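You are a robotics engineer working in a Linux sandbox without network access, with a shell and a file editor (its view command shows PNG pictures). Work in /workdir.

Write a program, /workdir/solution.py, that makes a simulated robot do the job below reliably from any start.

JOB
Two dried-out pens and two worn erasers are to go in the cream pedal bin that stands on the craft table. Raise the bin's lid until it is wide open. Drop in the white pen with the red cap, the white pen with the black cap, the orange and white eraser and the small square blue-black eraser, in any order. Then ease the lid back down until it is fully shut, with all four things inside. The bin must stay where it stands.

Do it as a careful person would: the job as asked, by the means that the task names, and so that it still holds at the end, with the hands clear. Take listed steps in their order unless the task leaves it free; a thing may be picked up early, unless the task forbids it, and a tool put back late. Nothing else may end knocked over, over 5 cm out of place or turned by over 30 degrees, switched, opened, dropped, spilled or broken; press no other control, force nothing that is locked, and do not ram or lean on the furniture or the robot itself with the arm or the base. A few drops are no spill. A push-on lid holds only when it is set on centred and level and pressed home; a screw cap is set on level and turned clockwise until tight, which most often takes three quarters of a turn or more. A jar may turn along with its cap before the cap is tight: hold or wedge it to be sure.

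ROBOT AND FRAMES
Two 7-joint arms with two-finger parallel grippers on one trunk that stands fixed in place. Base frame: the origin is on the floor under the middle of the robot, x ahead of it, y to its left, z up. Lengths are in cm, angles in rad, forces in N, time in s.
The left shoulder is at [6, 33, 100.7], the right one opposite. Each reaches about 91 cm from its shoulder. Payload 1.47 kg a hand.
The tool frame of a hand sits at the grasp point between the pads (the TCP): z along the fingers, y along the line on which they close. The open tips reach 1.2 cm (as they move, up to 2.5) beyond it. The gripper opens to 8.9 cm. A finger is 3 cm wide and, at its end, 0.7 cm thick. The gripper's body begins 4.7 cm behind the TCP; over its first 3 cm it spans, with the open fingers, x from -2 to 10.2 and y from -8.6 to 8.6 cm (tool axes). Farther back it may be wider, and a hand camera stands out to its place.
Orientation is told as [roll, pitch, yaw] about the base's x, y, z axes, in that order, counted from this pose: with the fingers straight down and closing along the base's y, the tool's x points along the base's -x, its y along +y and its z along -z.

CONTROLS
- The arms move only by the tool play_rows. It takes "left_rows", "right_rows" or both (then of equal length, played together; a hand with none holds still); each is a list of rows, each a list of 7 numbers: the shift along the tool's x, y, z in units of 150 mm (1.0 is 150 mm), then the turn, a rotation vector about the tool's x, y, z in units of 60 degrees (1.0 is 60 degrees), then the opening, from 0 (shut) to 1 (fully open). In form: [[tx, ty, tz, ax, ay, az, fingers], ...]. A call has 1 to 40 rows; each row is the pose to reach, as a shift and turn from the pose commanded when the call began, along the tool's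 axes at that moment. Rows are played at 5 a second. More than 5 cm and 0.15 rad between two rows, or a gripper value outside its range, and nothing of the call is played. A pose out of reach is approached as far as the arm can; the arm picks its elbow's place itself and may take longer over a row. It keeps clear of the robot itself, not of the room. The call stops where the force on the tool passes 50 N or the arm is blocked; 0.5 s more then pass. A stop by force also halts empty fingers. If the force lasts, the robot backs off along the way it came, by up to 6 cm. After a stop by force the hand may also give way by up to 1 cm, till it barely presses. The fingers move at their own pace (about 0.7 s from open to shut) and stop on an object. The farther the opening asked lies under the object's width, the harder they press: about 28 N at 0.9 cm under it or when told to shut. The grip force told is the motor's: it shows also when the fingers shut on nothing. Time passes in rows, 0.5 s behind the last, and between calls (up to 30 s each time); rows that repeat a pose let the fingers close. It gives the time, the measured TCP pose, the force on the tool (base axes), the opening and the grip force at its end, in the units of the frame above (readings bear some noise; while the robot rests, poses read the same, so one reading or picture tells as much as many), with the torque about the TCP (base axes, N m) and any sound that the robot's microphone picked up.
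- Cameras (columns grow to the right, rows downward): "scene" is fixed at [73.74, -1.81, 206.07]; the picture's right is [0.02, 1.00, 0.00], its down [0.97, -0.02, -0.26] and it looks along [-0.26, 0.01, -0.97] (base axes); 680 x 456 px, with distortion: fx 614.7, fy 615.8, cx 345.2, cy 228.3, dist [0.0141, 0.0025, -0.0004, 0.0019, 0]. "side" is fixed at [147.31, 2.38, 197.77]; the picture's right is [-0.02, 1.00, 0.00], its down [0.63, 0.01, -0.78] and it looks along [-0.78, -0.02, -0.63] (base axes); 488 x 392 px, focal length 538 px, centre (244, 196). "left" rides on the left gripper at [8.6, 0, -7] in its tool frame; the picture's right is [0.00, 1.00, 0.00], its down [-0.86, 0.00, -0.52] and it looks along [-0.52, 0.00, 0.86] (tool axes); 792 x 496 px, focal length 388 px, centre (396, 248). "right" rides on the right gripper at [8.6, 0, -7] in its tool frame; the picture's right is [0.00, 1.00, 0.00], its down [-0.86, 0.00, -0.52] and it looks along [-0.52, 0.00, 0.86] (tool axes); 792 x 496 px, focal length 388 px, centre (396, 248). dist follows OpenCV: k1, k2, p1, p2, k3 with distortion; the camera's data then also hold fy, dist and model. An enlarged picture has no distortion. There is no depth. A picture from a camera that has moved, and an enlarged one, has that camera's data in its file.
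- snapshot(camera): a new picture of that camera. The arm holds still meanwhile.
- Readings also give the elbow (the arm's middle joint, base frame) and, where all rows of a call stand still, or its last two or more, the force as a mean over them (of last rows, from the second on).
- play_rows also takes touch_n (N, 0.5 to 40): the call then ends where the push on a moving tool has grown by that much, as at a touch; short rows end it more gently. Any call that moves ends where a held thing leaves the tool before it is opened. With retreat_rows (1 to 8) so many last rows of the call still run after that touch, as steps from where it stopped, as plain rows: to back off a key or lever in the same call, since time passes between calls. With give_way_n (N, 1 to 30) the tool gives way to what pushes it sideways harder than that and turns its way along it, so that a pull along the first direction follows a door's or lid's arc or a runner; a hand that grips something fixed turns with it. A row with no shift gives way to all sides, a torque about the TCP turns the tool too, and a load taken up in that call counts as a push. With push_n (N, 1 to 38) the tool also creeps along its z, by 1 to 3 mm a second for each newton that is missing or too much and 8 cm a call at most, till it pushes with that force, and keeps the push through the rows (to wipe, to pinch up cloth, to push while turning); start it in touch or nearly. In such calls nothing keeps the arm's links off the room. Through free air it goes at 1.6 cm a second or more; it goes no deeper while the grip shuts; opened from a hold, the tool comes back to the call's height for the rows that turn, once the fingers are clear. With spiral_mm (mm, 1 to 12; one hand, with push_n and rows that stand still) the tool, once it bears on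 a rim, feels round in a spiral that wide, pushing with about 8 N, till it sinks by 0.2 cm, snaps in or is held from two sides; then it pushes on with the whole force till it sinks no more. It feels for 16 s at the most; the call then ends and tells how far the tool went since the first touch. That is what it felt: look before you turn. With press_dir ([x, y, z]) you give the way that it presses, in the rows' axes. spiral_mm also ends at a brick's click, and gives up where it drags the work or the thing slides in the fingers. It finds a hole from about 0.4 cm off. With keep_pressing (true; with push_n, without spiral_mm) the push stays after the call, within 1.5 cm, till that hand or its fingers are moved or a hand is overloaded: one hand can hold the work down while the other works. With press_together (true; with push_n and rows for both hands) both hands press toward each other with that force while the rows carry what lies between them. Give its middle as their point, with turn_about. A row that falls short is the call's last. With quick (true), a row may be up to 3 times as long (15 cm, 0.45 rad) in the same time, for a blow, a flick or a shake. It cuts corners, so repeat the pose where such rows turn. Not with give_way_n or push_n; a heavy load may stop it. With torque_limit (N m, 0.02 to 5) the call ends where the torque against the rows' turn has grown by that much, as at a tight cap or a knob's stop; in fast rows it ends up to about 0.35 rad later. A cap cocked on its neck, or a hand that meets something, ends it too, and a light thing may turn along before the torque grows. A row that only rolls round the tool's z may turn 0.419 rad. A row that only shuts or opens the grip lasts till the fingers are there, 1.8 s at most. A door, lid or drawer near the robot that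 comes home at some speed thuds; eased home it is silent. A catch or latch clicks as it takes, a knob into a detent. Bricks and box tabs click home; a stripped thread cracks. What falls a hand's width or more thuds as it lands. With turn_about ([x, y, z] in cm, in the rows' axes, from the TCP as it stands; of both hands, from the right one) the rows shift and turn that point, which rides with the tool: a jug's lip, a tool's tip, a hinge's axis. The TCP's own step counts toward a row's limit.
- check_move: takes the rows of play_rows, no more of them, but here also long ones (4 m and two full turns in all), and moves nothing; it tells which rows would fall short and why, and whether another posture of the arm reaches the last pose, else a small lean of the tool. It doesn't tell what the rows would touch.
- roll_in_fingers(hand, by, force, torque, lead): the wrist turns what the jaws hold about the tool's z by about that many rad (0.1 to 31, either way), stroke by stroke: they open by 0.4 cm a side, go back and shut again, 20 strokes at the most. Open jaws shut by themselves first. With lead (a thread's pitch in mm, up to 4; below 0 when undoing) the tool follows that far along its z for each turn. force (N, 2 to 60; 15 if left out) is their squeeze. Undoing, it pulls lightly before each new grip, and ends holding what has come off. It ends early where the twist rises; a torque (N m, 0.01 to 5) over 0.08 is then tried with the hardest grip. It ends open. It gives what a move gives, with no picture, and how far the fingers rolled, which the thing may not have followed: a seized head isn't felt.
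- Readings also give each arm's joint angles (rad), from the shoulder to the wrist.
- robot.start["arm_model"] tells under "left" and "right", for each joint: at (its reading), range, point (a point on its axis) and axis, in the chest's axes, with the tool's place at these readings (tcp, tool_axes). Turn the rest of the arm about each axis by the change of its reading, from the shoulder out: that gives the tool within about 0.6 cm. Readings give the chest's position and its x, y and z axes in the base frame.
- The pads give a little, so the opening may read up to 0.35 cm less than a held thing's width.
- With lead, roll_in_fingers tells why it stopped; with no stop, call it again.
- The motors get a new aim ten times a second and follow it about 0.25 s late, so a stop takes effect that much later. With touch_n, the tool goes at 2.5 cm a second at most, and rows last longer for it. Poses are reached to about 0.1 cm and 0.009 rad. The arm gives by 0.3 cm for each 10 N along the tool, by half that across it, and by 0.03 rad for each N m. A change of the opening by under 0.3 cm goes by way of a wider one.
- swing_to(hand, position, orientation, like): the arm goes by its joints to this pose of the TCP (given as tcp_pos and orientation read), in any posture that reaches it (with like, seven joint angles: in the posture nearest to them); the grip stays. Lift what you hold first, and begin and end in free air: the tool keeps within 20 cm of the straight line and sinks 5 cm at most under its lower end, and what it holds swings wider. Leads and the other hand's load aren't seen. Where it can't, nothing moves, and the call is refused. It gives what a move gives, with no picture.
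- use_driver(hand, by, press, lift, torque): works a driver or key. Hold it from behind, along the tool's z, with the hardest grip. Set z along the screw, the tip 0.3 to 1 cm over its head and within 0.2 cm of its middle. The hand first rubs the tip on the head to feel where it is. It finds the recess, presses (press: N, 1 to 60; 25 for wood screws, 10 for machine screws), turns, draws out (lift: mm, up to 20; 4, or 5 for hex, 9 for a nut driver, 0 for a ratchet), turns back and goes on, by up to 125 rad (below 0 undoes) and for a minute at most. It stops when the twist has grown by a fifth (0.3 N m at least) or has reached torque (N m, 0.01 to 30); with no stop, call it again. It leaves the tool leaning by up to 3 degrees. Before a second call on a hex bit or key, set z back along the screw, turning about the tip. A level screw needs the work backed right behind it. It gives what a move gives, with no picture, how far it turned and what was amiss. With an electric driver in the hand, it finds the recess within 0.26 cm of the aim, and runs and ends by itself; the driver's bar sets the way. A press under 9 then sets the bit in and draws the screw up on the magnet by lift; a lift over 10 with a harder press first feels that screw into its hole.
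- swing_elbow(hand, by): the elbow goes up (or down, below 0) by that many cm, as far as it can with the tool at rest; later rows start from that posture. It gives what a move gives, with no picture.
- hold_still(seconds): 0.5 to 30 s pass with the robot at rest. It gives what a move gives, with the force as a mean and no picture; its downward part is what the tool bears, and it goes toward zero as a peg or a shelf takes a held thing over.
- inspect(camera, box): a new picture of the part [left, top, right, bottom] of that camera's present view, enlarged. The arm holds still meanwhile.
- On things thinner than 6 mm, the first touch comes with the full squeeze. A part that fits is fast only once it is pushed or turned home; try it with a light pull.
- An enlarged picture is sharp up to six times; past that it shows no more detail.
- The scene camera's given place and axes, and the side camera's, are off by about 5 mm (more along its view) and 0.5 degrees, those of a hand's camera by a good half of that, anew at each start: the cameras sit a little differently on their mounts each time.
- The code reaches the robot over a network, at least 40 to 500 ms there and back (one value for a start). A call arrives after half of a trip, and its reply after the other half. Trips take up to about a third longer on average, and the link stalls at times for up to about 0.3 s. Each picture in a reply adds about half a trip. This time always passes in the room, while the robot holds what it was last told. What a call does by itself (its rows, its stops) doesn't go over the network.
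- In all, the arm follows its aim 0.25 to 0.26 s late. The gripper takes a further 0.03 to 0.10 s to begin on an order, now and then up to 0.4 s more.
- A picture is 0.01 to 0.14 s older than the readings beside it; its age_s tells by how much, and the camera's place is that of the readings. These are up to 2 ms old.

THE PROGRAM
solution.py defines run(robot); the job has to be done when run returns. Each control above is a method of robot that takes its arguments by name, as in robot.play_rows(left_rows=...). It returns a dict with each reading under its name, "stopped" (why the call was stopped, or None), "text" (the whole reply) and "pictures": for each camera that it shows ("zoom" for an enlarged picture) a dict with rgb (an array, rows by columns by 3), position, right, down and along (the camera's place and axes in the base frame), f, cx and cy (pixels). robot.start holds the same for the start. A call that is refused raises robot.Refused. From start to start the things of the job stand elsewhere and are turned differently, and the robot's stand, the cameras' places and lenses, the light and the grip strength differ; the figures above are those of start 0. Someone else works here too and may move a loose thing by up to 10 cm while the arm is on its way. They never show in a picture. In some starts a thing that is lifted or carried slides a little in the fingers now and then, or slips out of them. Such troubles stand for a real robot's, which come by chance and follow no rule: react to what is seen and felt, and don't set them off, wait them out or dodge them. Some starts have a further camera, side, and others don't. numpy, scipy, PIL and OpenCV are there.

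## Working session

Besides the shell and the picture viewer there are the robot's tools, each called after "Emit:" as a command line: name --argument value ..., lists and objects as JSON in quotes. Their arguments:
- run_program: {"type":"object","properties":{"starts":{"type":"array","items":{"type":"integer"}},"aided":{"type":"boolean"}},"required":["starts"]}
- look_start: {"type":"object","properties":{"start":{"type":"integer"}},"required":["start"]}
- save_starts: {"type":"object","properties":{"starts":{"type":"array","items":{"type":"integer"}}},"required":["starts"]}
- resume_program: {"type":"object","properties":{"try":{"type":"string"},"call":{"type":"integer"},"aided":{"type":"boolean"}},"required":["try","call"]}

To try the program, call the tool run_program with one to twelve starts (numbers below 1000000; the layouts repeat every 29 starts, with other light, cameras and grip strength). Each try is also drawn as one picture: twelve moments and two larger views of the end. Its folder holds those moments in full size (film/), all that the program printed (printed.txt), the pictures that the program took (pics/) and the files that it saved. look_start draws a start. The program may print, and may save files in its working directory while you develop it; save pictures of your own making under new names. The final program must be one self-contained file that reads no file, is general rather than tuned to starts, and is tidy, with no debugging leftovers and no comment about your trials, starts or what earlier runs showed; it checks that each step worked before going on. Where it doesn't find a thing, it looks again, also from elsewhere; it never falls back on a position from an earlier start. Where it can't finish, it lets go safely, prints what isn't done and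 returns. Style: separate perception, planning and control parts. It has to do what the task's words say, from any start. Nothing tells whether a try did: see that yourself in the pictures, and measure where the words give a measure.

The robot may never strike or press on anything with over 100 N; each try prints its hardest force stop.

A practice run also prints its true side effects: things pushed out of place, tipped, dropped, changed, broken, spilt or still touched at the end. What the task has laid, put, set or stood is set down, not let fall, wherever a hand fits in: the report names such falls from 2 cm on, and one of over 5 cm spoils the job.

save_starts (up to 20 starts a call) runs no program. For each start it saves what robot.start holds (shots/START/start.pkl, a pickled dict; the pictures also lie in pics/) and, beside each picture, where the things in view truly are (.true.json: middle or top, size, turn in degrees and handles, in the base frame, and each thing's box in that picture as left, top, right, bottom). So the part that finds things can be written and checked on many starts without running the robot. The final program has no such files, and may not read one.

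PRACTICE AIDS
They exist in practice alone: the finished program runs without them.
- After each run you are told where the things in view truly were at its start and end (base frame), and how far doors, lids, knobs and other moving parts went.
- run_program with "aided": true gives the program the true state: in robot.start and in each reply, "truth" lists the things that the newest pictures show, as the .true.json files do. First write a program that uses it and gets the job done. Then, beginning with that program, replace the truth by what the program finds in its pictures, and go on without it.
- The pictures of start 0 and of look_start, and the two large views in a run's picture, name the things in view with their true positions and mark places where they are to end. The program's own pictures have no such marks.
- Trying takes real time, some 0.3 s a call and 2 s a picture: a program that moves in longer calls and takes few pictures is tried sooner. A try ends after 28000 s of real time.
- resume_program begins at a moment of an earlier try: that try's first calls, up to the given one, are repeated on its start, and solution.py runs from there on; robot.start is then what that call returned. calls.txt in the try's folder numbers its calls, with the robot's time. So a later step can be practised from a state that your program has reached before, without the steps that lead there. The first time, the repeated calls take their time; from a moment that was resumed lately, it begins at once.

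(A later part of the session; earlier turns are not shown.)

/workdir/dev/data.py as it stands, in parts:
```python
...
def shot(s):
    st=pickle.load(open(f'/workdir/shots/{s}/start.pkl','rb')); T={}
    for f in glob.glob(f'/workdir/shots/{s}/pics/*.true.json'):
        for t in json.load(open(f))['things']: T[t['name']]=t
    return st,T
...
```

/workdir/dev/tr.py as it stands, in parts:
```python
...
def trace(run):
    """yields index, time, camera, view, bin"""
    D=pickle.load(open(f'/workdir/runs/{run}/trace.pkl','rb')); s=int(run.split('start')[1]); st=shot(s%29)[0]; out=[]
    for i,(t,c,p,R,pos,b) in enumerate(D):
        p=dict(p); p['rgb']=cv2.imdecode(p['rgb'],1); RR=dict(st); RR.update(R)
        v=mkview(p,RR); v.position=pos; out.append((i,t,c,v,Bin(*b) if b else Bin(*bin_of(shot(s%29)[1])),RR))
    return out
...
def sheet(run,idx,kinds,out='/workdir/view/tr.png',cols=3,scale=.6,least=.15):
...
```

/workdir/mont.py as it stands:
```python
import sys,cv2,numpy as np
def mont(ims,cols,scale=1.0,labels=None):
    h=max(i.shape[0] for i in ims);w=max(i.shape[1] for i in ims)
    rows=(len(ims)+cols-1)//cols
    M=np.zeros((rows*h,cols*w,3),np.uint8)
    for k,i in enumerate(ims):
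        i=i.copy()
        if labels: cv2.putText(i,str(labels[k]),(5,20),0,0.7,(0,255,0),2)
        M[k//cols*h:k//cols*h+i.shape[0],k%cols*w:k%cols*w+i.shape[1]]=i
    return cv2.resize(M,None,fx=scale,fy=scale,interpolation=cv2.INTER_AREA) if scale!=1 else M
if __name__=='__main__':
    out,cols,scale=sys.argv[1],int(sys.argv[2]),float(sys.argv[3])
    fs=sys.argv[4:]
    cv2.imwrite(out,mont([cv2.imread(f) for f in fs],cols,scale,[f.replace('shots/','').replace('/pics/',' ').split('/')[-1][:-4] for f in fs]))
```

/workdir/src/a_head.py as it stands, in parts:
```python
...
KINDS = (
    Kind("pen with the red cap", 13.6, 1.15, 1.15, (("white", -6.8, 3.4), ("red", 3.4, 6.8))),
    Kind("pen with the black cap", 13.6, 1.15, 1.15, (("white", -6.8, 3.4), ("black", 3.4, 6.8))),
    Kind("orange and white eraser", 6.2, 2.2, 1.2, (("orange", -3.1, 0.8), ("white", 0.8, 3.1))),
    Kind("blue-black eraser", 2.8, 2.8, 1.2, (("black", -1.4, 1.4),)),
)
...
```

```bash
cd /workdir && cat src/g_job.py; cat dev/trace.py
```

```text
def other_hand(hand):
    return HANDS[1 - HANDS.index(hand)]


class Pilot:
    """Takes one arm at a time from place to place by clear ways, while the other is parked."""

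    def __init__(self, driver, bin_):
        self.driver, self.bin = driver, bin_
        self.loads = dict.fromkeys(HANDS)
        self.rng = np.random.default_rng(0)

    def space(self, hand):
        driver = self.driver
        return Space(driver.arms[hand], self.bin, driver.hull(other_hand(hand)),
                     hand_spheres(driver.opening(hand), self.loads[hand]))

    def plans(self, planner, *arguments):
        """The planner's best plans for either arm."""
        plans = []
        for hand in HANDS:
            other = self.driver.arms[other_hand(hand)]
            space = replace(self.space(hand), other_arm=other.hull(parking_posture(other, self.bin), FULL_OPENING))
            plans += planner(space, self.driver.joints(hand), *arguments, self.rng)[:3]
        return sorted(plans, key=lambda plan: plan.cost)[:4]

    def has_lost_load(self, hand):
        return self.loads[hand] is not None and self.driver.opening(hand) < EMPTY_GRIP

    def travel(self, hand, goal, keep=None):
        """Takes the arm to this posture. False where there is no way, or the move was stopped."""
        driver = self.driver
        for _ in range(4):
            space = self.space(hand)
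            path = plan_travel(space, driver.joints(hand), goal, self.rng, keep)
            if path is None:
                return False
            while path:
                count = stretch_by_rows(space, driver.joints(hand), path)
                if not count:
                    break
                arrived = driver.glide(hand, path[:count])
                if arrived:
                    driver.set_elbow(hand, path[count - 1])
                if driver.readings["stopped"] or self.has_lost_load(hand):
                    return False
                if not arrived:
                    break
                path = path[count:]
            if not path and space.arm.apart(driver.joints(hand), goal) < 4.5:
                return True
        return False

    def park(self, *hands):
        for hand in hands:
            arm = self.driver.arms[hand]
            goal = parking_posture(arm, self.bin)
            parked = arm.apart(self.driver.joints(hand), goal) < 4.5 or self.travel(hand, goal)
            if not (parked or self.travel(hand, arm.turned_out([0.6])[0]) or self.travel(hand, goal)):
                raise Trouble(f"the {hand} arm finds no way aside")

    def reach(self, plan, opening=None):
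        """Takes the plan's arm to its posture. The fingers close before the way, and open after it."""
        driver, hand = self.driver, plan.hand
        self.park(other_hand(hand))
        if opening is not None and opening < driver.opening(hand):
            driver.grip(hand, opening)
        if not self.travel(hand, plan.posture):
            return False
        return opening is None or opening == driver.asked_opening[hand] or driver.grip(hand, opening)

    def look_at(self, target, distance, around):
        """A hand's view of the target, or None."""
        plan = next(filter(self.reach, self.plans(plan_look, target, distance, around)), None)
        return plan and self.driver.look(plan.hand)

    def look_from_afar(self):
        self.park(*HANDS)
        return [self.driver.look(camera) for camera in self.driver.fixed_cameras]


def find_bin(driver):
    """The shut bin, and the views that show it. Where the first ones don't, the arms make way for more."""
    views = driver.first_views
    for angle in (0.4, 0.8, None):
        bin_ = spot_bin(views, 0.0)
        if bin_:
            return measure_bin(views, bin_)[0], views
        if angle is None:
            raise Trouble("the bin was not found")
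        for hand in HANDS:
            driver.glide(hand, joint_line(driver.joints(hand), driver.arms[hand].turned_out([angle])[0]))
        views = [driver.look(camera) for camera in (*driver.fixed_cameras, *HANDS)]


class LidWork:
    """Measures how the bin stands, and raises and shuts its lid by the tab."""

    def __init__(self, pilot):
        self.pilot, self.driver = pilot, pilot.driver
        self.as_left = None   # the bin as the scene camera had it after the lid was last moved

    def measure(self, views):
        """Adds close looks to these views till they leave no doubt where the tab is."""
        pilot, views, looked_toward, lead = self.pilot, list(views), [], 0.0
        for side in (-0.8, 0.8, 0.0, -1.6, 1.6, np.pi):
            bin_ = pilot.bin
            target = bin_.hinge + (bin_.axes @ [6.0, 0.0, 8.0] if bin_.lid else bin_.axes @ [21.0, 0.0, 5.0])
            view = pilot.look_at(target, 38.0 if bin_.lid else 28.0, bin_.yaw + side)
            if view:
                views.append(view)
                looked_toward.append(bin_.yaw)
                pilot.bin, lead = measure_bin(views, bin_)
            if lead > 0.8 and (np.abs(wrapped(np.array(looked_toward) - pilot.bin.yaw)) < 0.3).sum() >= 2:
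                return
        if lead < 0.2:
            raise Trouble("the lid's tab was not found")

    def measure_anew(self):
        pilot = self.pilot
        views = pilot.look_from_afar()
        pilot.bin = measure_bin(views, spot_bin(views, pilot.bin.lid) or pilot.bin)[0]
        self.measure(views)

    def has_moved(self):
        self.pilot.park(*HANDS)
        now = bin_as_seen(self.driver.look("scene"), self.pilot.bin)[0]
        return np.linalg.norm(now.foot - self.as_left.foot) > 0.6

    def set_to(self, goal):
        """Raises or shuts the lid, till a picture from above shows that it is there."""
        pilot = self.pilot
        for attempt in range(4):
            if attempt or (self.as_left and self.has_moved()):
                self.measure_anew()
            self._guide(goal)
            pilot.park(*HANDS)
            view = self.driver.look("scene")
            angle = lid_angle(view, pilot.bin)
            pilot.bin = replace(pilot.bin, lid=LID_OPEN if angle else 0.0)
            self.as_left = bin_as_seen(view, pilot.bin)[0]
            if abs(angle - goal) < 0.25:
                return
        raise Trouble("the lid could not be " + ("raised" if goal else "shut"))

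    def _guide(self, goal):
        """Sets the fingers round the tab and leads it along its arc; back again where it meets something."""
        pilot, driver, raising = self.pilot, self.driver, goal > 0
        angle = begin = LID_OPEN - goal
        plan = next((plan for plan in pilot.plans(plan_lid, raising)
                     if pilot.reach(plan, plan.opening(begin) + FORK_SPARE)
                     and lid_way_is_clear(pilot.space(plan.hand), driver.joints(plan.hand), plan, raising)), None)
        if plan is None:
            return
        if driver.line(plan.hand, *plan.pose(pilot.bin, begin), touch=4):
            driver.grip(plan.hand, plan.opening(begin))
            angle = self._follow_arc(plan, begin, goal)
            if abs(angle - goal) > 0.05:
                angle = self._follow_arc(plan, angle, begin)
            driver.grip(plan.hand, plan.opening(angle) + FORK_SPARE)
        driver.line(plan.hand, *plan.pose(pilot.bin, angle, FORK_BACK_OFF), touch=8)
        pilot.bin = replace(pilot.bin, lid=LID_OPEN if angle > np.pi / 2 - 0.05 else 0.0)

    def _follow_arc(self, plan, begin, end):
        """Gives the angle that the fingers have come to. They start and end slowly, so the lid doesn't bang."""
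        driver, bin_ = self.driver, self.pilot.bin
        angles = begin + (end - begin) * (1 - np.cos(np.linspace(0, np.pi, MOST_ROWS + 1)[1:])) / 2
        poses, openings = [plan.pose(bin_, angle) for angle in angles], [plan.opening(angle) for angle in angles]
        for first in range(0, len(poses), 5):
            if not driver.play(plan.hand, poses[first:first + 5], openings[first:first + 5], touch=12):
                return angles[np.argmin([np.linalg.norm(position - driver.pose(plan.hand)[0]) for position, _ in poses])]
        return end


class Collector:
    """Finds the things on the table and drops them into the open bin."""

    def __init__(self, pilot):
        self.pilot, self.driver = pilot, pilot.driver
        self.front = table_front(self.driver.first_views, pilot.bin)
        self.sightings = Sightings()
        for view in self.driver.first_views:
            self.sightings.take_in(self._map(view))

    def _map(self, view, near=None):
        return TableMap(view, self.pilot.bin, self.front, near)

    def put_in(self, kind):
        """Tries till the thing is in the bin. False where it can't be found or taken."""
        pilot, tried, fell_over_bin = self.pilot, [], False
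        for _ in range(8):
            thing = self._locate(kind) or (None if fell_over_bin else self.sightings.likely(kind))
            if thing is None:
                break
            fell_over_bin = False
            plans = pilot.plans(plan_pick, thing, tried)
            plan = next((plan for plan in plans if pilot.reach(plan, plan.grasp.opening)), None)
            if plan is None:
                continue
            tried.append(plan.grasp.pose(thing)[1])
            thing = self._grip(plan, thing)
            if thing is None:
                continue
            if self._carry(plan, thing):
                self.sightings.note_gone(kind)
                return True
            place = self.sightings.last_places[kind.name]
            fell_over_bin = np.linalg.norm(place - pilot.bin.foot) < BIN_RADIUS + 2.0
        else:
            return False
        return fell_over_bin

    def _locate(self, kind):
        """A sure sighting of the thing. Where there is none, it looks from afar and then with the hands."""
        pilot, sightings = self.pilot, self.sightings
        if not sightings.sure(kind):
            for view in pilot.look_from_afar():
                sightings.take_in(self._map(view))
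        last_place = sightings.last_places.get(kind.name, pilot.bin.foot)
        places = [last_place, *(thing.middle for thing in sightings.of(kind)[:3]), *survey_places(pilot.bin, last_place)]
        for place in places:
            outward = place - pilot.bin.foot
            if not sightings.sure(kind) and np.linalg.norm(outward) > BIN_RADIUS:
                view = pilot.look_at(place, 36.0, np.arctan2(outward[1], outward[0]))
                if view:
                    sightings.take_in(self._map(view, place))
        return sightings.sure(kind)

    def _grip(self, plan, planned):
        """Goes down from the entry, looks twice on the way and grips. Gives the thing as gripped, or None."""
        pilot, driver, hand, grasp, thing = self.pilot, self.driver, plan.hand, plan.grasp, planned
        for here, onward in ((grasp.entry_back, LOOK_BACK), (LOOK_BACK, FEEL_BACK)):
            seen = self.sightings.confirm(planned, self._map(driver.look(hand), thing.middle))
            if not (seen and grasp_still_fits(pilot.space(hand), driver.joints(hand), grasp, planned, seen, here)):
                break
            thing = seen
            if not driver.line(hand, *grasp.pose(thing, onward)):
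                break
        else:
            driver.line(hand, *grasp.pose(thing), touch=6)
            if np.linalg.norm(driver.pose(hand)[0] - grasp.pose(thing)[0]) < 0.5:
                driver.grip(hand, 0.0, rows=3)
                if grasp.holds(thing.kind, driver.opening(hand)):
                    return thing
                driver.grip(hand, grasp.opening)
            self.sightings.forget(thing.kind)
        driver.line(hand, *grasp.pose(thing, grasp.entry_back))
        return None

    def _carry(self, plan, thing):
        """Lifts the thing and drops it in the bin's mouth. True where it was heard to land there."""
        pilot, driver, hand, grasp = self.pilot, self.driver, plan.hand, plan.grasp
        pilot.loads[hand] = grasp.load(thing)
        driver.line(hand, *grasp.pose(thing, grasp.entry_back))
        if pilot.has_lost_load(hand):
            self._note_fall(hand, thing)
            driver.line(hand, *grasp.pose(thing, grasp.entry_back))
            return False
        lifted = driver.joints(hand)
        for careful, drop in product((True, False), plan.drops):
            keep = over_table(driver.arms[hand], lifted, drop.posture, self.front) if careful else None
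            if pilot.travel(hand, drop.posture, keep):
                thuds = driver.thuds
                inside = driver.line(hand, drop.position, drop.axes, touch=6)
                if inside or pilot.has_lost_load(hand):
                    driver.grip(hand, grasp.opening, rows=5)
                    self._note_fall(hand, thing)
                driver.line(hand, drop.entry, drop.axes)
                if pilot.loads[hand] is None:
                    return inside and driver.thuds > thuds
            if pilot.has_lost_load(hand):
                self._note_fall(hand, thing)
                return False
        self._put_back(plan, thing, lifted)
        return False

    def _note_fall(self, hand, thing):
        self.pilot.loads[hand] = None
        self.sightings.note_fall(thing.kind, self.driver.pose(hand)[0])

    def _put_back(self, plan, thing, lifted):
        """Sets the thing down where it lay, or else straight under the hand."""
        pilot, driver, hand = self.pilot, self.driver, plan.hand
        returned = pilot.travel(hand, lifted)
        above, axes = driver.aim[hand]
        position = plan.grasp.pose(thing)[0] if returned else np.array([*above[:2], TABLE_Z])
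        if not pilot.has_lost_load(hand):
            driver.line(hand, position, axes, touch=4)
            driver.grip(hand, plan.grasp.opening)
        self._note_fall(hand, thing)
        driver.line(hand, above, axes)


def run(robot):
    driver, left_out, shut = Driver(robot), list(KINDS), False
    try:
        bin_, views = find_bin(driver)
        pilot = Pilot(driver, bin_)
        lid = LidWork(pilot)
        lid.measure(views)
        collector = Collector(pilot)
        lid.set_to(LID_OPEN)
        for kind in KINDS * 2:
            if kind in left_out and collector.put_in(kind):
                left_out.remove(kind)
        lid.set_to(0.0)
        shut = True
    except Trouble as trouble:
        print(f"Stopped with empty hands: {trouble}.")
    for kind in left_out:
        print(f"Not done: the {kind.name} is not in the bin.")
    if not shut:
        print("Not done: the lid has not been shut on the things.")
    elif not left_out:
        print("Done: all four things are in the bin and its lid is shut.")


# ---------------- development trace ----------------
import pickle, time, traceback
_D={'data':[],'t':0}
def _wrap(cls,name,after):
    f=getattr(cls,name)
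    def g(self,*a,**k):
        r=f(self,*a,**k); after(self,r,*a,**k); return r
    setattr(cls,name,g)
def _p(*a): print(*a,end=' ')
def _arr(s,r,hand,reply,position,axes):
    _D['t']=reply['t']
    if not r: _p('\n  NOTARR t=%.0f'%reply['t'],hand,reply['stopped'],(s.pose(hand)[0]-position).round(1),reply[hand+'_contact_force'],'w%.2f'%s.opening(hand))
    for w in ('thud','click','crack'):
        if w in reply['text']: _p('<%s>'%w)
    _D['keys']=list(reply)
_wrap(Driver,'_arrived',_arr)
def _vw(s,r,camera,picture):
    p=dict(picture); p['rgb']=cv2.imencode('.png',p['rgb'])[1]
    _D['data'].append((_D['t'],camera,p,{k:v for k,v in s.readings.items() if k.startswith(HANDS)},r.position,_D.get('bin')))
_wrap(Driver,'_view',_vw)
def _ms(s,r,views): b=s.pilot.bin; _D['bin']=(b.x,b.y,b.yaw,b.lid); _p('BIN %.2f %.2f yaw %.1f (+90: %.1f) n=%d'%(b.x,b.y,np.degrees(b.yaw),np.degrees(wrapped(b.yaw+np.pi/2)),len(_D['data'])))
_wrap(LidWork,'measure',_ms)
_wrap(LidWork,'_follow_arc',lambda s,r,plan,a,b:_p('\nARC',plan.hand,'c%.1f'%plan.cost,'%.0f>%.0f'%tuple(np.degrees([a,r])),'t=%.0f'%_D['t']))
def _st(s,r,goal): b=s.pilot.bin; _D['bin']=(b.x,b.y,b.yaw,b.lid)
_wrap(LidWork,'set_to',_st)
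_wrap(LidWork,'has_moved',lambda s,r: r and _p('BINMOVED'))
_wrap(Pilot,'travel',lambda s,r,hand,goal,keep=None: r or _p('NOTRAVEL',hand,keep is not None))
_wrap(Pilot,'plans',lambda s,r,planner,*a: r or _p('NOPLAN',planner.__name__))
_wrap(Pilot,'look_at',lambda s,r,target,*a:_p('L(%.0f,%.0f)'%tuple(target[:2])+('' if r else 'X')))
_wrap(Pilot,'look_from_afar',lambda s,r:_p('AFAR'))
def _T(t): return t and '(%.1f %.1f %.0f s%.2f%s)'%(t.x,t.y,np.degrees(wrapped(t.yaw)),t.score,'' if t.kind in KINDS else ' EDGE')
_wrap(Collector,'_locate',lambda s,r,kind:_p('\n'+kind.name.replace('pen with the ','')[:6],'t=%.0f'%_D['t'],_T(r)))
_wrap(Sightings,'confirm',lambda s,r,thing,table:_p(_T(r) if not r or r.distance(thing)>1 or r.kind not in KINDS else '%.1f/s%.2f'%(r.distance(thing),r.score)))
_wrap(Collector,'_grip',lambda s,r,plan,t:_p(plan.hand[0],'c%.1f/%.1f'%(plan.cost,plan.grasp.cost),'w%.2f'%s.driver.opening(plan.hand) if r else 'NOGRIP'))
_wrap(Collector,'_carry',lambda s,r,plan,t: r or _p('NOTIN',s.sightings.last_places[t.kind.name].round(0)))
_lw=lid_way_is_clear
def lid_way_is_clear(*a):
    r=_lw(*a); r or _p('LIDWAY'); return r
_la=lid_angle
def lid_angle(*a):
    r=_la(*a); _p('seen %.0f'%np.degrees(r)); return r
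_run=run
def run(robot):
    try: _run(robot)
    except Exception: traceback.print_exc(); print(traceback.format_exc())
    pickle.dump(_D['data'],open('trace.pkl','wb')); print('cpu %.0f t %.0f'%(time.process_time(),_D['t']))
```

```bash
cd /workdir && cat src/b2_bin.py src/b3_things.py
```

```text
# ---- The bin ---------------------------------------------------------------------------
# It is found by its edges: the lid's outline, the dark bands at its rim and foot, and the dark
# tab, pedal and hinge plate, which tell how it is turned.

ROUND = heading(np.linspace(0, 2 * np.pi, 48, endpoint=False))
# Radius and height over the hinge.
LID_PROFILE = np.array([(12.5, -0.3), (12.5, 0.7), (11.0, 2.2), (6.0, 3.7), (0.0, 4.2)])
# Radius, height, and whether the light side is above or below.
BAND_EDGES = ((12.35, TABLE_Z, -1), (12.3, TABLE_Z + 3.0, 1), (12.4, RIM_Z - 1.4, -1), (12.45, RIM_Z - 0.4, 1))
# Root, tip and half width, from the hinge.
TAB_PLATE = ((24.5, 0.0, 0.25), (27.05, 0.0, 0.25), 3.75)
PEDAL_PLATE = ((25.0, 0.0, PEDAL_Z - RIM_Z), (30.2, 0.0, PEDAL_Z - RIM_Z), PEDAL_HALF_WIDTH)
HINGE_PLATE = ((0.0, 0.0, 1.2), (-0.2, 0.0, -3.3), 3.3)
YAWS = np.radians(np.arange(0.0, 360.0, 0.5))


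def seen_edge_fit(view, slopes, points, along, outward=None):
    return edge_fit(view, slopes, points, along, outward) * read(view.open, view.project(points))


def round_edges_fit(view, slopes, places, shut):
    """For each place (N, 3) of the bin's axis: how well its round edges fit the picture."""
    edges = []
    for radius, height, light_side in BAND_EDGES if shut else BAND_EDGES[:3]:
        points = places[:, None] + radius * ROUND + height * UP
        edges.append((points, (unit(view.position - points) * ROUND).sum(-1) > 0.15, light_side * UP))
    for before, (radius, height), after in zip(LID_PROFILE, LID_PROFILE[1:], LID_PROFILE[2:]) if shut else ():
        points = places[:, None] + radius * ROUND + (RIM_Z + height) * UP
        facing = [((view.position - points) * (rise * ROUND - spread * UP)).sum(-1) > 0
                  for spread, rise in ((radius, height) - before, after - (radius, height))]
        edges.append((points, facing[0] != facing[1], None))
    if not shut:
        mouth = places[:, None] + 12.4 * ROUND + (RIM_Z - 0.4) * UP
        edges.append((mouth, (unit(view.position - mouth) * ROUND).sum(-1) < 0.15, None))
    total = np.zeros(len(places))
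    for points, shown, outward in edges:
        place, azimuth = np.nonzero(shown)
        if len(place):
            fit = seen_edge_fit(view, slopes, points[shown], np.cross(UP, ROUND)[azimuth], outward)
            total += np.bincount(place, fit, len(places))
    return total / len(ROUND)


def behind_bin(view, bin_, points):
    """Whether the bin's body hides the points."""
    start, way = (points - bin_.foot)[..., :2], (view.position - points)[..., :2]
    last = np.clip((RIM_Z + 1.0 - points[..., 2]) / np.maximum(view.position[2] - points[..., 2], 1e-3), 0, 1)
    share = np.clip(-(start * way).sum(-1) / (way ** 2).sum(-1), 0, last)
    return np.linalg.norm(start + share[..., None] * way, axis=-1) < BIN_RADIUS - 0.1


def hinged_frames(bin_, yaws, lids):
    """Origins (N, 1, 3) and axes as rows (N, 3, 3) of frames on the hinge, for these yaws and lid angles."""
    yaws, lids = (np.atleast_1d(angles) for angles in np.broadcast_arrays(yaws, lids))
    origins = np.array([bin_.x, bin_.y, RIM_Z]) - BIN_RADIUS * heading(yaws)
    return origins[:, None], (turn(np.outer(yaws, UP)) @ turn(np.outer(lids, [0, -1, 0]))).transpose(0, 2, 1)


def plate_fit(view, slopes, bin_, plate, frames):
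    """For each frame: how well the sides and the end of a dark plate fit the picture."""
    (root, tip, half_width), (origins, axes) = (np.array(part) for part in plate), frames
    reach, across = unit(tip - root), np.array([0.0, 1.0, 0.0])
    outline = [(root + share * (tip - root) + side * half_width * across, reach, side * across)
               for side, share in product((-1, 1), np.linspace(0.1, 0.8, 5))]
    outline += [(tip + share * half_width * across, across, reach) for share in np.linspace(-0.8, 0.8, 6)]
    points, along, outward = (np.array(part) @ axes for part in zip(*outline))
    points, face = points + origins, (np.cross(reach, across) @ axes)[:, None]
    shown = ~behind_bin(view, bin_, points) & (np.abs((unit(view.position - points) * face).sum(-1)) > 0.15)
    return (seen_edge_fit(view, slopes, points, along, outward) * shown).mean(1)


def lid_fit(view, slopes, bin_, frames):
    """For each frame of the lid: how well its edge and its tab fit the picture."""
    origins, axes = frames
    fits = [seen_edge_fit(view, slopes, origins + (BIN_RADIUS * ROUND + [BIN_RADIUS, 0, height]) @ axes,
                          np.cross(UP, ROUND) @ axes) for height in LID_PROFILE[:2, 1]]
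    return np.maximum(*fits).mean(1) + plate_fit(view, slopes, bin_, TAB_PLATE, frames)


def yaw_fit(view, bin_):
    """For each of YAWS: how well the parts that tell the bin's turn fit the picture."""
    slopes, level = view.slopes(1.2), hinged_frames(bin_, YAWS, 0.0)
    if bin_.lid:
        return lid_fit(view, slopes, bin_, hinged_frames(bin_, YAWS, bin_.lid))
    return sum(plate_fit(view, slopes, bin_, plate, level) for plate in (TAB_PLATE, PEDAL_PLATE, HINGE_PLATE))


def spot_bin(views, lid):
    """Where the bin roughly stands, by a search of the whole table; None if nothing like it shows."""
    places = grid(np.arange(30.0, 95.0), np.arange(-55.0, 56.0), 0.0).reshape(-1, 3)
    middle = np.array([55.0, 0.0, RIM_Z - 15.0])
    fit = sum(round_edges_fit(view, view.slopes(0.45 * view.scale(middle)), places, not lid) for view in views)
    best = places[fit.argmax()]
    rival = fit[np.linalg.norm(places - best, axis=1) > 5.0].max()
    return Bin(best[0], best[1], 0.0, lid) if fit.max() > 1.3 * rival else None


def bin_as_seen(view, bin_):
    """The bin at the place where this picture has it, and how well that fits."""
    place = np.array([bin_.x, bin_.y, 0.0])
    for step, count in ((0.25, 8), (0.06, 5)):
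        steps = step * np.arange(-count, count + 1)
        places = place + grid(steps, steps, 0.0).reshape(-1, 3)
        slopes = view.slopes(max(0.8, 0.7 * step * view.scale(bin_.hinge)))
        fit = round_edges_fit(view, slopes, places, not bin_.lid)
        place = places[fit.argmax()]
    return replace(bin_, x=place[0], y=place[1]), fit.max()


def measure_bin(views, bin_):
    """The bin by all these pictures, the near ones counting most; and by how much its turn beats any other."""
    places, weights, fit = [], [], np.zeros(len(YAWS))
    for view in views:
        seen, quality = bin_as_seen(view, bin_)
        places.append((seen.x, seen.y))
        weights.append(1e-6 + ramp(quality, 0.1, 0.3) / np.linalg.norm(view.position - bin_.foot - 30 * UP) ** 2)
        fit += yaw_fit(view, seen)
    best = YAWS[fit.argmax()]
    offsets = wrapped(YAWS - best)
    peak = np.maximum(0, fit - 0.8 * fit.max()) * (np.abs(offsets) < 0.15) + 1e-12
    lead = fit.max() - fit[np.abs(offsets) > 0.4].max()
    return Bin(*np.average(places, 0, weights), best + np.average(offsets, weights=peak), bin_.lid), lead


def lid_angle(view, bin_):
    """How far the lid is raised, by a picture from above: the bin's mouth is dark unless the lid is on it."""
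    def light(points):
        pixels = view.project(points)
        return np.median(read(view.colour, pixels)[read(past_lid, pixels) > 0.5])

    raised = replace(bin_, lid=LID_OPEN)
    past_lid = view.open_past(bin_bodies(raised)[2:])
    mouth = bin_.foot + (RIM_Z - TABLE_Z) * UP + np.linspace(2.0, 10.0, 5)[:, None, None] * ROUND
    if light(mouth) > light(bin_.foot + 25.0 * ROUND) - 0.7:
        return 0.0
    seen, angles = bin_as_seen(view, raised)[0], np.radians(np.arange(50.0, 106.0))
    return angles[lid_fit(view, view.slopes(1.2), seen, hinged_frames(seen, seen.yaw, angles)).argmax()]


def bin_bodies(bin_):
    """The bin's wall, pedal, lid and tab as convex bodies, each given by its corners."""
    wall = bin_.foot + np.vstack([(BIN_RADIUS + 0.3) * ROUND + height * UP for height in (0, RIM_Z - TABLE_Z)])
    pedal = np.array(list(product((BIN_RADIUS - 1, PEDAL_END + 0.4), (-PEDAL_HALF_WIDTH - 0.2, PEDAL_HALF_WIDTH + 0.2),
                                  (1.0, PEDAL_Z - TABLE_Z + 0.2))))
    lid = np.vstack([(radius + 0.4) * ROUND + height * UP for radius, height in LID_PROFILE])
    tab = np.array(list(product((BIN_RADIUS - 1, TAB_END + 0.3), (-TAB_HALF_WIDTH, TAB_HALF_WIDTH), (-0.3, 0.7))))
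    on_lid = [bin_.hinge + (part + [BIN_RADIUS, 0, 0]) @ bin_.lid_axes().T for part in (lid, tab)]
    return [wall, bin_.foot + pedal @ bin_.axes.T, *on_lid]


# ---- The things on the table -----------------------------------------------------------
# A picture is laid flat on the table and each colour is told against the table's own colour
# nearby, which takes out light and colour cast. A thing shows by its coloured stretches, its
# outline and the bare table round it. The erasers are glossy, so their tops may glint.

COLOUR_AXES = np.array([[1 / 3, 1 / 3, 1 / 3], [2.0, -2.0, 0.0], [0.0, -2.5, 2.5]]).T   # light, red, blue
TINTS = {"white": [(0.5, -0.2, 0.65)],
         "black": [(-0.8, -0.15, 0.75)],
         "red": [(-0.3, 1.8, 0.8)],
         "orange": [(0.0, 0.9, -0.7), (0.2, 0.55, 0.05)]}
TABLE_AREA = np.array([(20.0, -75.0), (100.0, 75.0)])
CELL = 0.2
MAP_HEIGHT = 0.6          # of the map's plane over the table


def ramp(values, zero, one):
    return np.clip((values - zero) / (one - zero), 0, 1).astype(np.float32)


def table_front(views, bin_):
    """How far ahead the table begins: the long straight edge on which the views agree best."""
    xs = np.arange(TABLE_AREA[0, 0], bin_.x - 5.0, 0.25)
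    lines, along = grid(xs, np.arange(-60.0, 61.0, 2.0), TABLE_Z), np.array([0.0, 1.0, 0.0])
    fits = np.array([seen_edge_fit(view, view.slopes(max(1.0, 0.35 * view.scale(bin_.foot))), lines, along).mean(1)
                     for view in views])
    agreement = np.sqrt(cv2.dilate(fits, np.ones((1, 5))).clip(0)).sum(0)
    return xs[(agreement + fits.sum(0)).argmax()]


def usual_colour(colour, seen):
    """The median colour round each cell, over about a hand's length."""
    shrunk, share = (cv2.resize(image, None, fx=0.25, fy=0.25, interpolation=cv2.INTER_AREA)
                     for image in (colour, seen))
    shrunk = np.where(share[..., None] > 0.99, shrunk, np.nan)
    windows = np.lib.stride_tricks.sliding_window_view(
        np.pad(shrunk, ((7, 7), (7, 7), (0, 0)), constant_values=np.nan), (15, 15), (0, 1))
    ordered = np.sort(windows.reshape(*shrunk.shape, -1))
    middle = np.isfinite(ordered).sum(-1, keepdims=True) // 2
    median = np.nan_to_num(np.take_along_axis(ordered, middle, -1)[..., 0])
    return cv2.resize(median, colour.shape[1::-1])


def tint_map(change, tint):
    """How much each cell's colour differs from the table's in this way, from 0 to 1."""
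    along = change @ unit(tint)
    return ramp(along / np.linalg.norm(tint), 0.2, 0.6) * ramp(along / (np.linalg.norm(change, axis=-1) + 1e-6), 0.55, 0.8)


def edge_map(colour):
    """Each cell's edge as a vector: up to one long, and at twice the angle of the edge's normal."""
    smooth = cv2.GaussianBlur(colour, (0, 0), 0.6) * np.float32([1.0, 0.6, 0.6])
    by_x, by_y = (cv2.Sobel(smooth, -1, 1 - row, row, scale=0.3) for row in (1, 0))
    size = np.sqrt((by_x ** 2 + by_y ** 2).sum(-1)) + 1e-6
    doubled = np.dstack([(by_x ** 2 - by_y ** 2).sum(-1), (2 * by_x * by_y).sum(-1)])
    return doubled * (ramp(size, 0.04, 0.17) / size ** 2)[..., None]


class TableMap:
    """The table, or its part `near` a point, as one view shows it from straight above.

    What lies before the table's `front` counts as bare."""

    def __init__(self, view, bin_, front, near=None):
        area = TABLE_AREA if near is None else near[:2] + np.array([[-28.0], [28.0]])
        self.camera, self.corner, self.front = view.position, area[0], front
        points = grid(*(np.arange(low, high, CELL) for low, high in area.T), TABLE_Z + MAP_HEIGHT)
        pixels, self.places = view.project(points), points[..., :2]
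        self.seen = (read(view.open_past(bin_bodies(bin_)), pixels) > 0.99).astype(np.float32)
        colour = (read(cv2.GaussianBlur(view.colour, (0, 0), 0.6), pixels) @ COLOUR_AXES).astype(np.float32)
        on_table = ramp(points[..., :1], front + 0.5, front + 1.0)
        change = (colour - usual_colour(colour, self.seen * on_table[..., 0])) * on_table
        self.light = cv2.GaussianBlur(change[..., 0], (0, 0), 0.6)
        self.bare = ramp(np.linalg.norm(change * [0.4, 1, 1], axis=-1), 0.5, 0.25)
        self.tints = {name: np.max([tint_map(change, tint) for tint in tints], 0) for name, tints in TINTS.items()}
        self.edges = edge_map(colour) * on_table * cv2.erode(self.seen, np.ones((3, 3)))[..., None]

    def _cells(self, poses, along, across):
        """Where the grid of points `along` by `across` a thing lies, for each pose (x, y, yaw)."""
        along, across = (np.ravel(part) for part in np.meshgrid(along, across, indexing="ij"))
        x, y, yaw = poses.T[..., None]
        return np.stack([y - self.corner[1] + np.sin(yaw) * along + np.cos(yaw) * across,
                         x - self.corner[0] + np.cos(yaw) * along - np.sin(yaw) * across], -1) / CELL

    def _raised(self, poses, height):
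        """The poses at which the map shows what lies at this height over them."""
        lean = (poses[:, :2] - self.camera[:2]) / (self.camera[2] - TABLE_Z - height)
        return poses + np.pad(lean * (height - MAP_HEIGHT), ((0, 0), (0, 1)))

    def _side(self, kind, poses, quarter):
        """Poses in the middle of one side of the thing's outline, facing out; and half that side's length."""
        reach, half = np.roll([kind.length / 2, kind.width / 2], quarter)
        poses = poses + [0, 0, quarter * np.pi / 2]
        foot, top, out = self._raised(poses, 0.0), self._raised(poses, kind.height), heading(poses[:, 2])
        return np.where(((top - foot) * out).sum(1, keepdims=True) > 0, top, foot) + reach * out, half

    def _mean(self, image, cells, unseen):
        seen = read(self.seen, cells)
        return (seen * read(image, cells) + (1 - seen) * unseen).mean(1)

    def _colour_score(self, kind, poses):
        poses, scores = self._raised(poses, kind.height / 2), []
        for colour, begin, end in kind.parts:
            cells = self._cells(poses, np.linspace(begin + 0.3, end - 0.3, 8),
                                np.linspace(-1, 1, 3) * (kind.width / 2 - 0.3))
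            in_sight = ramp(read(self.seen, cells).mean(1), 0.1, 0.4)
            scores.append(self._mean(self.tints[colour], cells, 0.45) * in_sight)
        return np.prod(scores, 0) ** (2 / len(scores))

    def _surround_score(self, kind, poses):
        """One for bare table all round; less beside other things, least where a colour runs on."""
        apart = {colour: (1 - self.tints[colour]) * (0.55 + 0.45 * self.bare) for colour, *_ in kind.parts}
        scores = []
        for quarter in range(4):
            side, half = self._side(kind, poses, quarter)
            if quarter % 2:
                strips = [(colour, (quarter - 2) * np.linspace(begin + 0.3, end - 0.3, 6))
                          for colour, begin, end in kind.parts]
            else:
                strips = [(kind.parts[0 if quarter else -1][0], np.linspace(-1, 1, 3) * (half - 0.3))]
            scores += [self._mean(apart[colour], self._cells(side, (0.65, 1.05), strip), 0.75) for colour, strip in strips]
        return np.sqrt(np.min(scores, 0)) * np.mean(scores, 0) ** 2

    def _outline_score(self, kind, poses):
        """Whether all four sides of a block show as edges."""
        scores = []
        for quarter in range(4):
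            side, half = self._side(kind, poses, quarter)
            cells = self._cells(side, (-0.2, 0.0, 0.2), np.linspace(-0.7, 0.7, 4) * half)
            fit = (read(self.edges, cells) * heading(2 * side[:, 2:])[..., :2]).sum(-1) + 0.4 * (1 - read(self.seen, cells))
            scores.append(fit.reshape(-1, 3, 4).mean(2).max(1).clip(0, 1))
        return np.sqrt(np.min(scores, 0)) * np.mean(scores, 0)

    def _glint_score(self, kind, poses):
        """Whether a block's top is plain, as it is where it mirrors a light."""
        spans = (np.linspace(-1, 1, 5) * (size / 2 - 0.55) for size in (kind.length, kind.width))
        cells = self._cells(self._raised(poses, kind.height), *spans)
        light = read(self.light, cells)
        rough = (light + light[:, ::-1]).std(1) / 2     # an even slope across the top cancels
        return ramp(rough, 0.11, 0.05) * read(self.seen, cells).min(1)

    def _scores(self, kind, poses):
        """For each pose (x, y, yaw): how much it looks as if the thing lay so, from 0 to 1."""
        score = self._colour_score(kind, poses)
        if kind.is_block:
            score = np.maximum(np.sqrt(score), 0.8 * self._glint_score(kind, poses)) * self._outline_score(kind, poses)
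        return kind.odds * score * self._surround_score(kind, poses)

    def _first_guesses(self, kind):
        """Poses in which the thing's most telling part lies on a small patch like it."""
        colour, begin, end = next(part for part in kind.parts if part[0] != "white")
        if kind.is_block:
            likely = cv2.blur(np.linalg.norm(self.edges, axis=-1), (21, 21)) > 0.25
            likely &= cv2.blur(self.bare, (31, 31)) > 0.45
        else:
            likely = cv2.blur(self.tints[colour] * self.seen, (5, 5)) > 0.45
            likely &= (cv2.blur(self.bare, (31, 31)) > 0.3) & (cv2.blur(self.tints[colour], (25, 25)) < 0.7)
        places = self.places[::2, ::2][likely[::2, ::2]]
        yaws = np.arange(0, kind.symmetry, np.radians(5 if kind.is_pen else 15))
        middles = places[:, None] - (begin + end) / 2 * heading(yaws)[:, :2]
        poses = np.column_stack([middles.reshape(-1, 2), np.tile(yaws, len(places))])
        return poses[read(self.tints["white"], self._cells(poses, 0, 0))[:, 0] > 0.2] if kind.is_pen else poses

    def _settle(self, kind, pose):
        """The middle of the best poses near this one."""
        steps = np.array(list(product(range(-3, 4), repeat=3))) * [0.15, 0.15, 0.35 / kind.length]
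        for _ in range(4):
            scores = self._scores(kind, pose + steps)
            weights = np.maximum(scores - 0.8 * scores.max(), 1e-9)
            pose = pose + weights @ steps / weights.sum()
        return Thing(kind, *pose, scores.max(), self._clutter(kind, pose))

    def _clutter(self, kind, pose):
        """Points on the outlines of other things near this pose."""
        outlines = cv2.blur(np.linalg.norm(self.edges, axis=-1), (3, 3)) * (1 - cv2.erode(self.bare, np.ones((3, 3))))
        points = self.places[::2, ::2][outlines[::2, ::2] > 0.6]
        local = (points - pose[:2]) @ turn(UP * pose[2])[:2, :2]
        apart = (np.abs(local) - [kind.length / 2, kind.width / 2]).max(1)
        return points[(apart > 1.5) & (apart < 14.0) & (points[:, 0] > self.front + 2.0)]

    def find(self, kind):
        """Where the thing may lie, the likeliest place first."""
        poses, found = self._first_guesses(kind), []
        scores = self._scores(kind, poses) if len(poses) else np.zeros(1)
        while len(found) < 3 and scores.max() > 0.08:
            best = poses[scores.argmax()]
            found.append(self._settle(kind, best))
            scores[np.linalg.norm(poses[:, :2] - best[:2], axis=1) < 3.0] = 0
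        return sorted(found, key=lambda thing: -thing.score)

    def shows(self, thing):
        """The share of the thing's place that is in sight."""
        spans = (np.linspace(-0.5, 0.5, 5) * (size + 1.0) for size in (thing.kind.length, thing.kind.width))
        return float(read(self.seen, self._cells(np.array([[thing.x, thing.y, thing.yaw]]), *spans)).mean())


LIKELY, SURE, PLAIN = 0.35, 0.5, 0.7      # scores: worth a look, good enough to grip, beyond doubt


class Sightings:
    """Where the things that are still out may lie; newer pictures overrule older ones."""

    def __init__(self):
        self.shapes = set(KINDS)
        self.things, self.refuted = [], []
        self.last_places = {}

    def take_in(self, table):
        """Forgets what the map shows to be gone, and adds and gives what it shows."""
        found = []
        for thing in sorted((thing for shape in self.shapes for thing in table.find(shape)), key=lambda t: -t.score):
            if thing.score > LIKELY and not any(better.covers(thing) for better in found):
                found.append(thing)
        self.things = found + [thing for thing in self.things if table.shows(thing) < 0.9]
        self.last_places.update({thing.kind.name: thing.middle for thing in found[::-1] if self._is_sure(thing)})
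        return found

    def _is_sure(self, thing):
        doubted = any(old.kind.name == thing.kind.name and old.distance(thing) < 2.5 for old in self.refuted)
        return thing.score > (PLAIN if doubted else SURE)

    def of(self, kind):
        return sorted((thing for thing in self.things if thing.kind.name == kind.name), key=lambda t: -t.score)

    def sure(self, kind):
        return next(filter(self._is_sure, self.of(kind)), None)

    def likely(self, kind):
        """The best sighting near the place where the thing is last known to have been."""
        place = self.last_places.get(kind.name, np.inf)
        return next((thing for thing in self.of(kind) if np.linalg.norm(thing.middle - place) < 15.0), None)

    def confirm(self, thing, table):
        """The thing as a close look shows it, which may be elsewhere by now; or None."""
        needed = SURE if thing.score > SURE else LIKELY
        seen = next((new for new in self.take_in(table) if new.kind.name == thing.kind.name
                     and new.score > (needed if new.distance(thing) < 2.5 else SURE)), None)
        self.things = [old for old in self.things if old is not thing]
        if seen is None:
            self.refuted.append(thing)
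            return None
        self.forget(thing.kind)
        self.things.append(seen)
        return replace(seen, yaw=thing.yaw + wrapped(seen.yaw - thing.yaw, seen.kind.symmetry))

    def forget(self, kind):
        self.things = [thing for thing in self.things if thing.kind.name != kind.name]

    def note_gone(self, kind):
        self.forget(kind)
        self.shapes = {shape for shape in self.shapes if shape.name != kind.name}

    def note_fall(self, kind, place):
        """The thing has left the fingers over this place, and may have landed on its edge."""
        self.note_gone(kind)
        self.shapes |= {kind, kind.on_edge()}
        self.last_places[kind.name] = np.array([*place[:2], TABLE_Z])
```

```bash
cd /workdir/dev && cat lib.py tr.py; ls ../runs | tail -30; cat ../runs/021_start77/printed.txt; ls ../runs/021_start77
```

```text
import sys,os; sys.path.insert(0,'/workdir/dev'); sys.path.insert(0,'/workdir')
import glob
exec(''.join(open(f).read() for f in sorted(glob.glob('/workdir/src/[a-e]*.py'))))
from data import *
from mont import mont
def robot_spheres(R):
    rows=[]
    for h in HANDS:
        C,r=Arm(R,h).spheres(np.array(R[h+'_joint angles']),hand_spheres(R[h+'_gripper_width'])); rows.append(np.c_[C[0],r])
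    return np.vstack(rows)
def mkview(p,R): return View(p,robot_spheres(R))
def wrap(a,p=2*np.pi): return (a+p/2)%p-p/2
NAMES={'pen with the red cap':'red fine liner','pen with the black cap':'black fine liner','orange and white eraser':'eraser','blue-black eraser':'navy eraser block'}
def true_thing(k,T):
    t=T.get(NAMES[k.name])
    if t is None or t['centre'][2]>77.2 or np.hypot(*(np.array(t['centre'])-T['pedal bin']['centre'])[:2])<12: return None
    if k.is_pen:
        cap=T.get(NAMES[k.name]+' cap'); c=np.array(t['centre'])
        yaw=np.pi/2 if cap is None else np.arctan2(*(np.array(cap['centre'])-c)[1::-1])
        return Thing(k,*(c+.35*heading(yaw))[:2],yaw,1.,np.zeros((0,2)))
    return Thing(k,*t['centre'][:2],np.radians(t['yaw']),1.,np.zeros((0,2)))
def tool(R,h): return np.array(R[h+'_tcp_pos']),Rotation.from_euler('xyz',R[h+'_orientation']).as_matrix()@FINGERS_DOWN
@functools.lru_cache(None)
def cam_err(s,h):
    st=shot(s)[0]; return camera_error(mkview(st['pictures'][h],st),*tool(st,h))
def calview(s,c,p,R):
    v=mkview(p,R)
    if c in HANDS: v.position=v.position+tool(R,c)[1]@cam_err(s,c)
    return v
def show(col): return (np.exp(col)-4).clip(0,255).astype(np.uint8)[:,:,::-1]
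def all_views(tags=('start','tile','entry','look','after','tab'),starts=range(40),runs=RUNS):
    """yields id, tag, camera, view, truth, bin"""
    if 'start' in tags:
        for s in starts:
            st,T=shot(s)
            for c in st['pictures']: yield f's{s}','start',c,calview(s,c,st['pictures'][c],st),T,Bin(*bin_of(T))
    for r in runs:
        s=int(r.split('start')[1])
        for e in entries(r,[t for t in tags if t!='start'] or ['none']):
            yield r,e[0],e[1],calview(s,e[1],e[2],e[4]),e[3],Bin(*bin_of(e[3]),np.radians(e[3]['pedal bin lid']['now']))
@functools.lru_cache(None)
def front(s):
    st,T=shot(s); return table_front([calview(s,c,p,st) for c,p in st['pictures'].items()],Bin(*bin_of(T)))
from lib import *
def trace(run):
    """yields index, time, camera, view, bin"""
    D=pickle.load(open(f'/workdir/runs/{run}/trace.pkl','rb')); s=int(run.split('start')[1]); st=shot(s%29)[0]; out=[]
    for i,(t,c,p,R,pos,b) in enumerate(D):
        p=dict(p); p['rgb']=cv2.imdecode(p['rgb'],1); RR=dict(st); RR.update(R)
        v=mkview(p,RR); v.position=pos; out.append((i,t,c,v,Bin(*b) if b else Bin(*bin_of(shot(s%29)[1])),RR))
    return out
def draw(v,things,clutter=True):
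    im=show(v.colour).copy(); im[v.open<.5]=(im[v.open<.5]*.6+[60,0,0]).astype(np.uint8)
    for f in things:
        k=f.kind; c=f.middle+np.array([[a*k.length/2,b*k.width/2,0] for a,b in((1,1),(1,-1),(-1,-1),(-1,1))])@turn(UP*f.yaw).T
        P=v.project(c).astype(np.int32); cv2.polylines(im,[P],True,(0,255,255),1); cv2.putText(im,'%s %.2f'%(k.name.replace('pen with the ','')[:5],f.score),tuple(map(int,P[0])),0,.6,(0,255,255),2)
        if clutter:
            for p in v.project(np.c_[f.clutter,np.full(len(f.clutter),TABLE_Z+.6)]).astype(int): cv2.circle(im,tuple(map(int,p)),2,(0,255,0),-1)
    return im
def sheet(run,idx,kinds,out='/workdir/view/tr.png',cols=3,scale=.6,least=.15):
    ims=[];L=[]
    for r,ii in ([(run,idx)] if isinstance(run,str) else zip(run,idx)):
      for i,t,c,v,b,R in trace(r):
        if i not in ii: continue
        o=v.position+v.axes[:,2]*(TABLE_Z-v.position[2])/v.axes[2,2]
        M=TableMap(v,b,front(int(r.split('start')[1])%29),o if c in HANDS and t>0 else None)
        ims.append(draw(v,[f for k in kinds for f in M.find(k) if f.score>least])); L.append('%s #%d t%.0f %s'%(r[4:],i,t,c))
    cv2.imwrite(out,mont(ims,cols,scale,L))
if __name__=='__main__':
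    for r in sys.argv[1:]: print(r,[(i,round(t),c[:2]) for i,t,c,*_ in trace(r)])
017_start17
017_start3
018_start0
018_start10
018_start17
018_start19
018_start22
018_start5
018_start6
018_start9
019_start58
019_start59
019_start60
020_start61
020_start62
020_start63
020_start64
020_start65
020_start66
020_start67
020_start68
021_start69
021_start70
021_start71
021_start72
021_start73
021_start74
021_start75
021_start76
021_start77
L(60,16) L(59,16) BIN 58.34 6.99 yaw 87.5 (+90: 177.5) n=6 
ARC right c0.9 0>94 t=95 seen 93 
red ca t=117 (56.3 36.8 90 s1.00) 0.4/s1.00 0.3/s0.97 l c2.2/0.3 w1.12 <thud> 
black  t=158 (57.5 -14.0 90 s0.86) 0.5/s0.79 0.6/s0.79 r c4.2/0.3 w1.13 <thud> 
orange t=213 (67.2 23.9 171 s0.81) NOPLAN plan_pick 
orange t=213 (67.2 23.9 171 s0.81) NOPLAN plan_pick 
orange t=213 (67.2 23.9 171 s0.81) NOPLAN plan_pick 
orange t=213 (67.2 23.9 171 s0.81) NOPLAN plan_pick 
orange t=213 (67.2 23.9 171 s0.81) NOPLAN plan_pick 
orange t=213 (67.2 23.9 171 s0.81) NOPLAN plan_pick 
orange t=213 (67.2 23.9 171 s0.81) NOPLAN plan_pick 
orange t=213 (67.2 23.9 171 s0.81) NOPLAN plan_pick 
blue-b t=213 (66.2 -30.1 63 s0.88) 0.5/s0.91 0.5/s0.80 r c2.8/0.0 w2.80 <thud> 
orange t=258 (67.2 23.9 171 s0.81) NOPLAN plan_pick 
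orange t=258 (67.2 23.9 171 s0.81) NOPLAN plan_pick 
orange t=258 (67.2 23.9 171 s0.81) NOPLAN plan_pick 
orange t=258 (67.2 23.9 171 s0.81) NOPLAN plan_pick 
orange t=258 (67.2 23.9 171 s0.81) NOPLAN plan_pick 
orange t=258 (67.2 23.9 171 s0.81) NOPLAN plan_pick 
orange t=258 (67.2 23.9 171 s0.81) NOPLAN plan_pick 
orange t=258 (67.2 23.9 171 s0.81) NOPLAN plan_pick <thud> 
ARC right c0.8 94>0 t=328 seen 0 Not done: the orange and white eraser is not in the bin.
cpu 22 t 346
calls.txt
film
film.png
pics
printed.txt
solution.py
trace.pkl
```

```bash
cd /workdir/dev && cat > t_p1.py <<'E'
from tr import *
D=trace('021_start77')
for i,t,c,v,b,R in D: print(i,round(t),c,end=' | ')
print()
st,T=shot(19)
for k,v in T.items(): print(k,{a:(np.round(b,1).tolist() if isinstance(b,(list,float)) else b) for a,b in v.items() if a in('centre','size','yaw')})
sheet('021_start77',[0,1,2,3,4,5,6],[KINDS[2]],cols=3,scale=.75)
E
python t_p1.py
```

```text
0 0 side | 1 0 scene | 2 0 left | 3 0 right | 4 20 left | 5 26 left | 6 117 scene | 7 126 left | 8 129 left | 9 181 right | 10 184 right | 11 227 right | 12 230 right | 13 275 scene | 14 346 scene | 
pedal bin lid {'centre': [58.3, 7.2, 112.3]}
eraser {'centre': [67.9, 23.6, 76.6], 'size': [6.2, 2.2, 1.2], 'yaw': 175.0}
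pedal bin {'centre': [58.3, 7.1, 93.2], 'size': [25.0, 25.0, 34.5], 'yaw': 178.0}
navy eraser block {'centre': [65.8, -30.3, 76.6], 'size': [2.8, 2.8, 1.2], 'yaw': 62.0}
black fine liner {'centre': [57.1, -14.7, 76.6], 'size': [1.1, 1.1, 12.7], 'yaw': 0.0}
red fine liner {'centre': [56.0, 36.4, 76.6], 'size': [1.1, 1.1, 12.7], 'yaw': 0.0}
```

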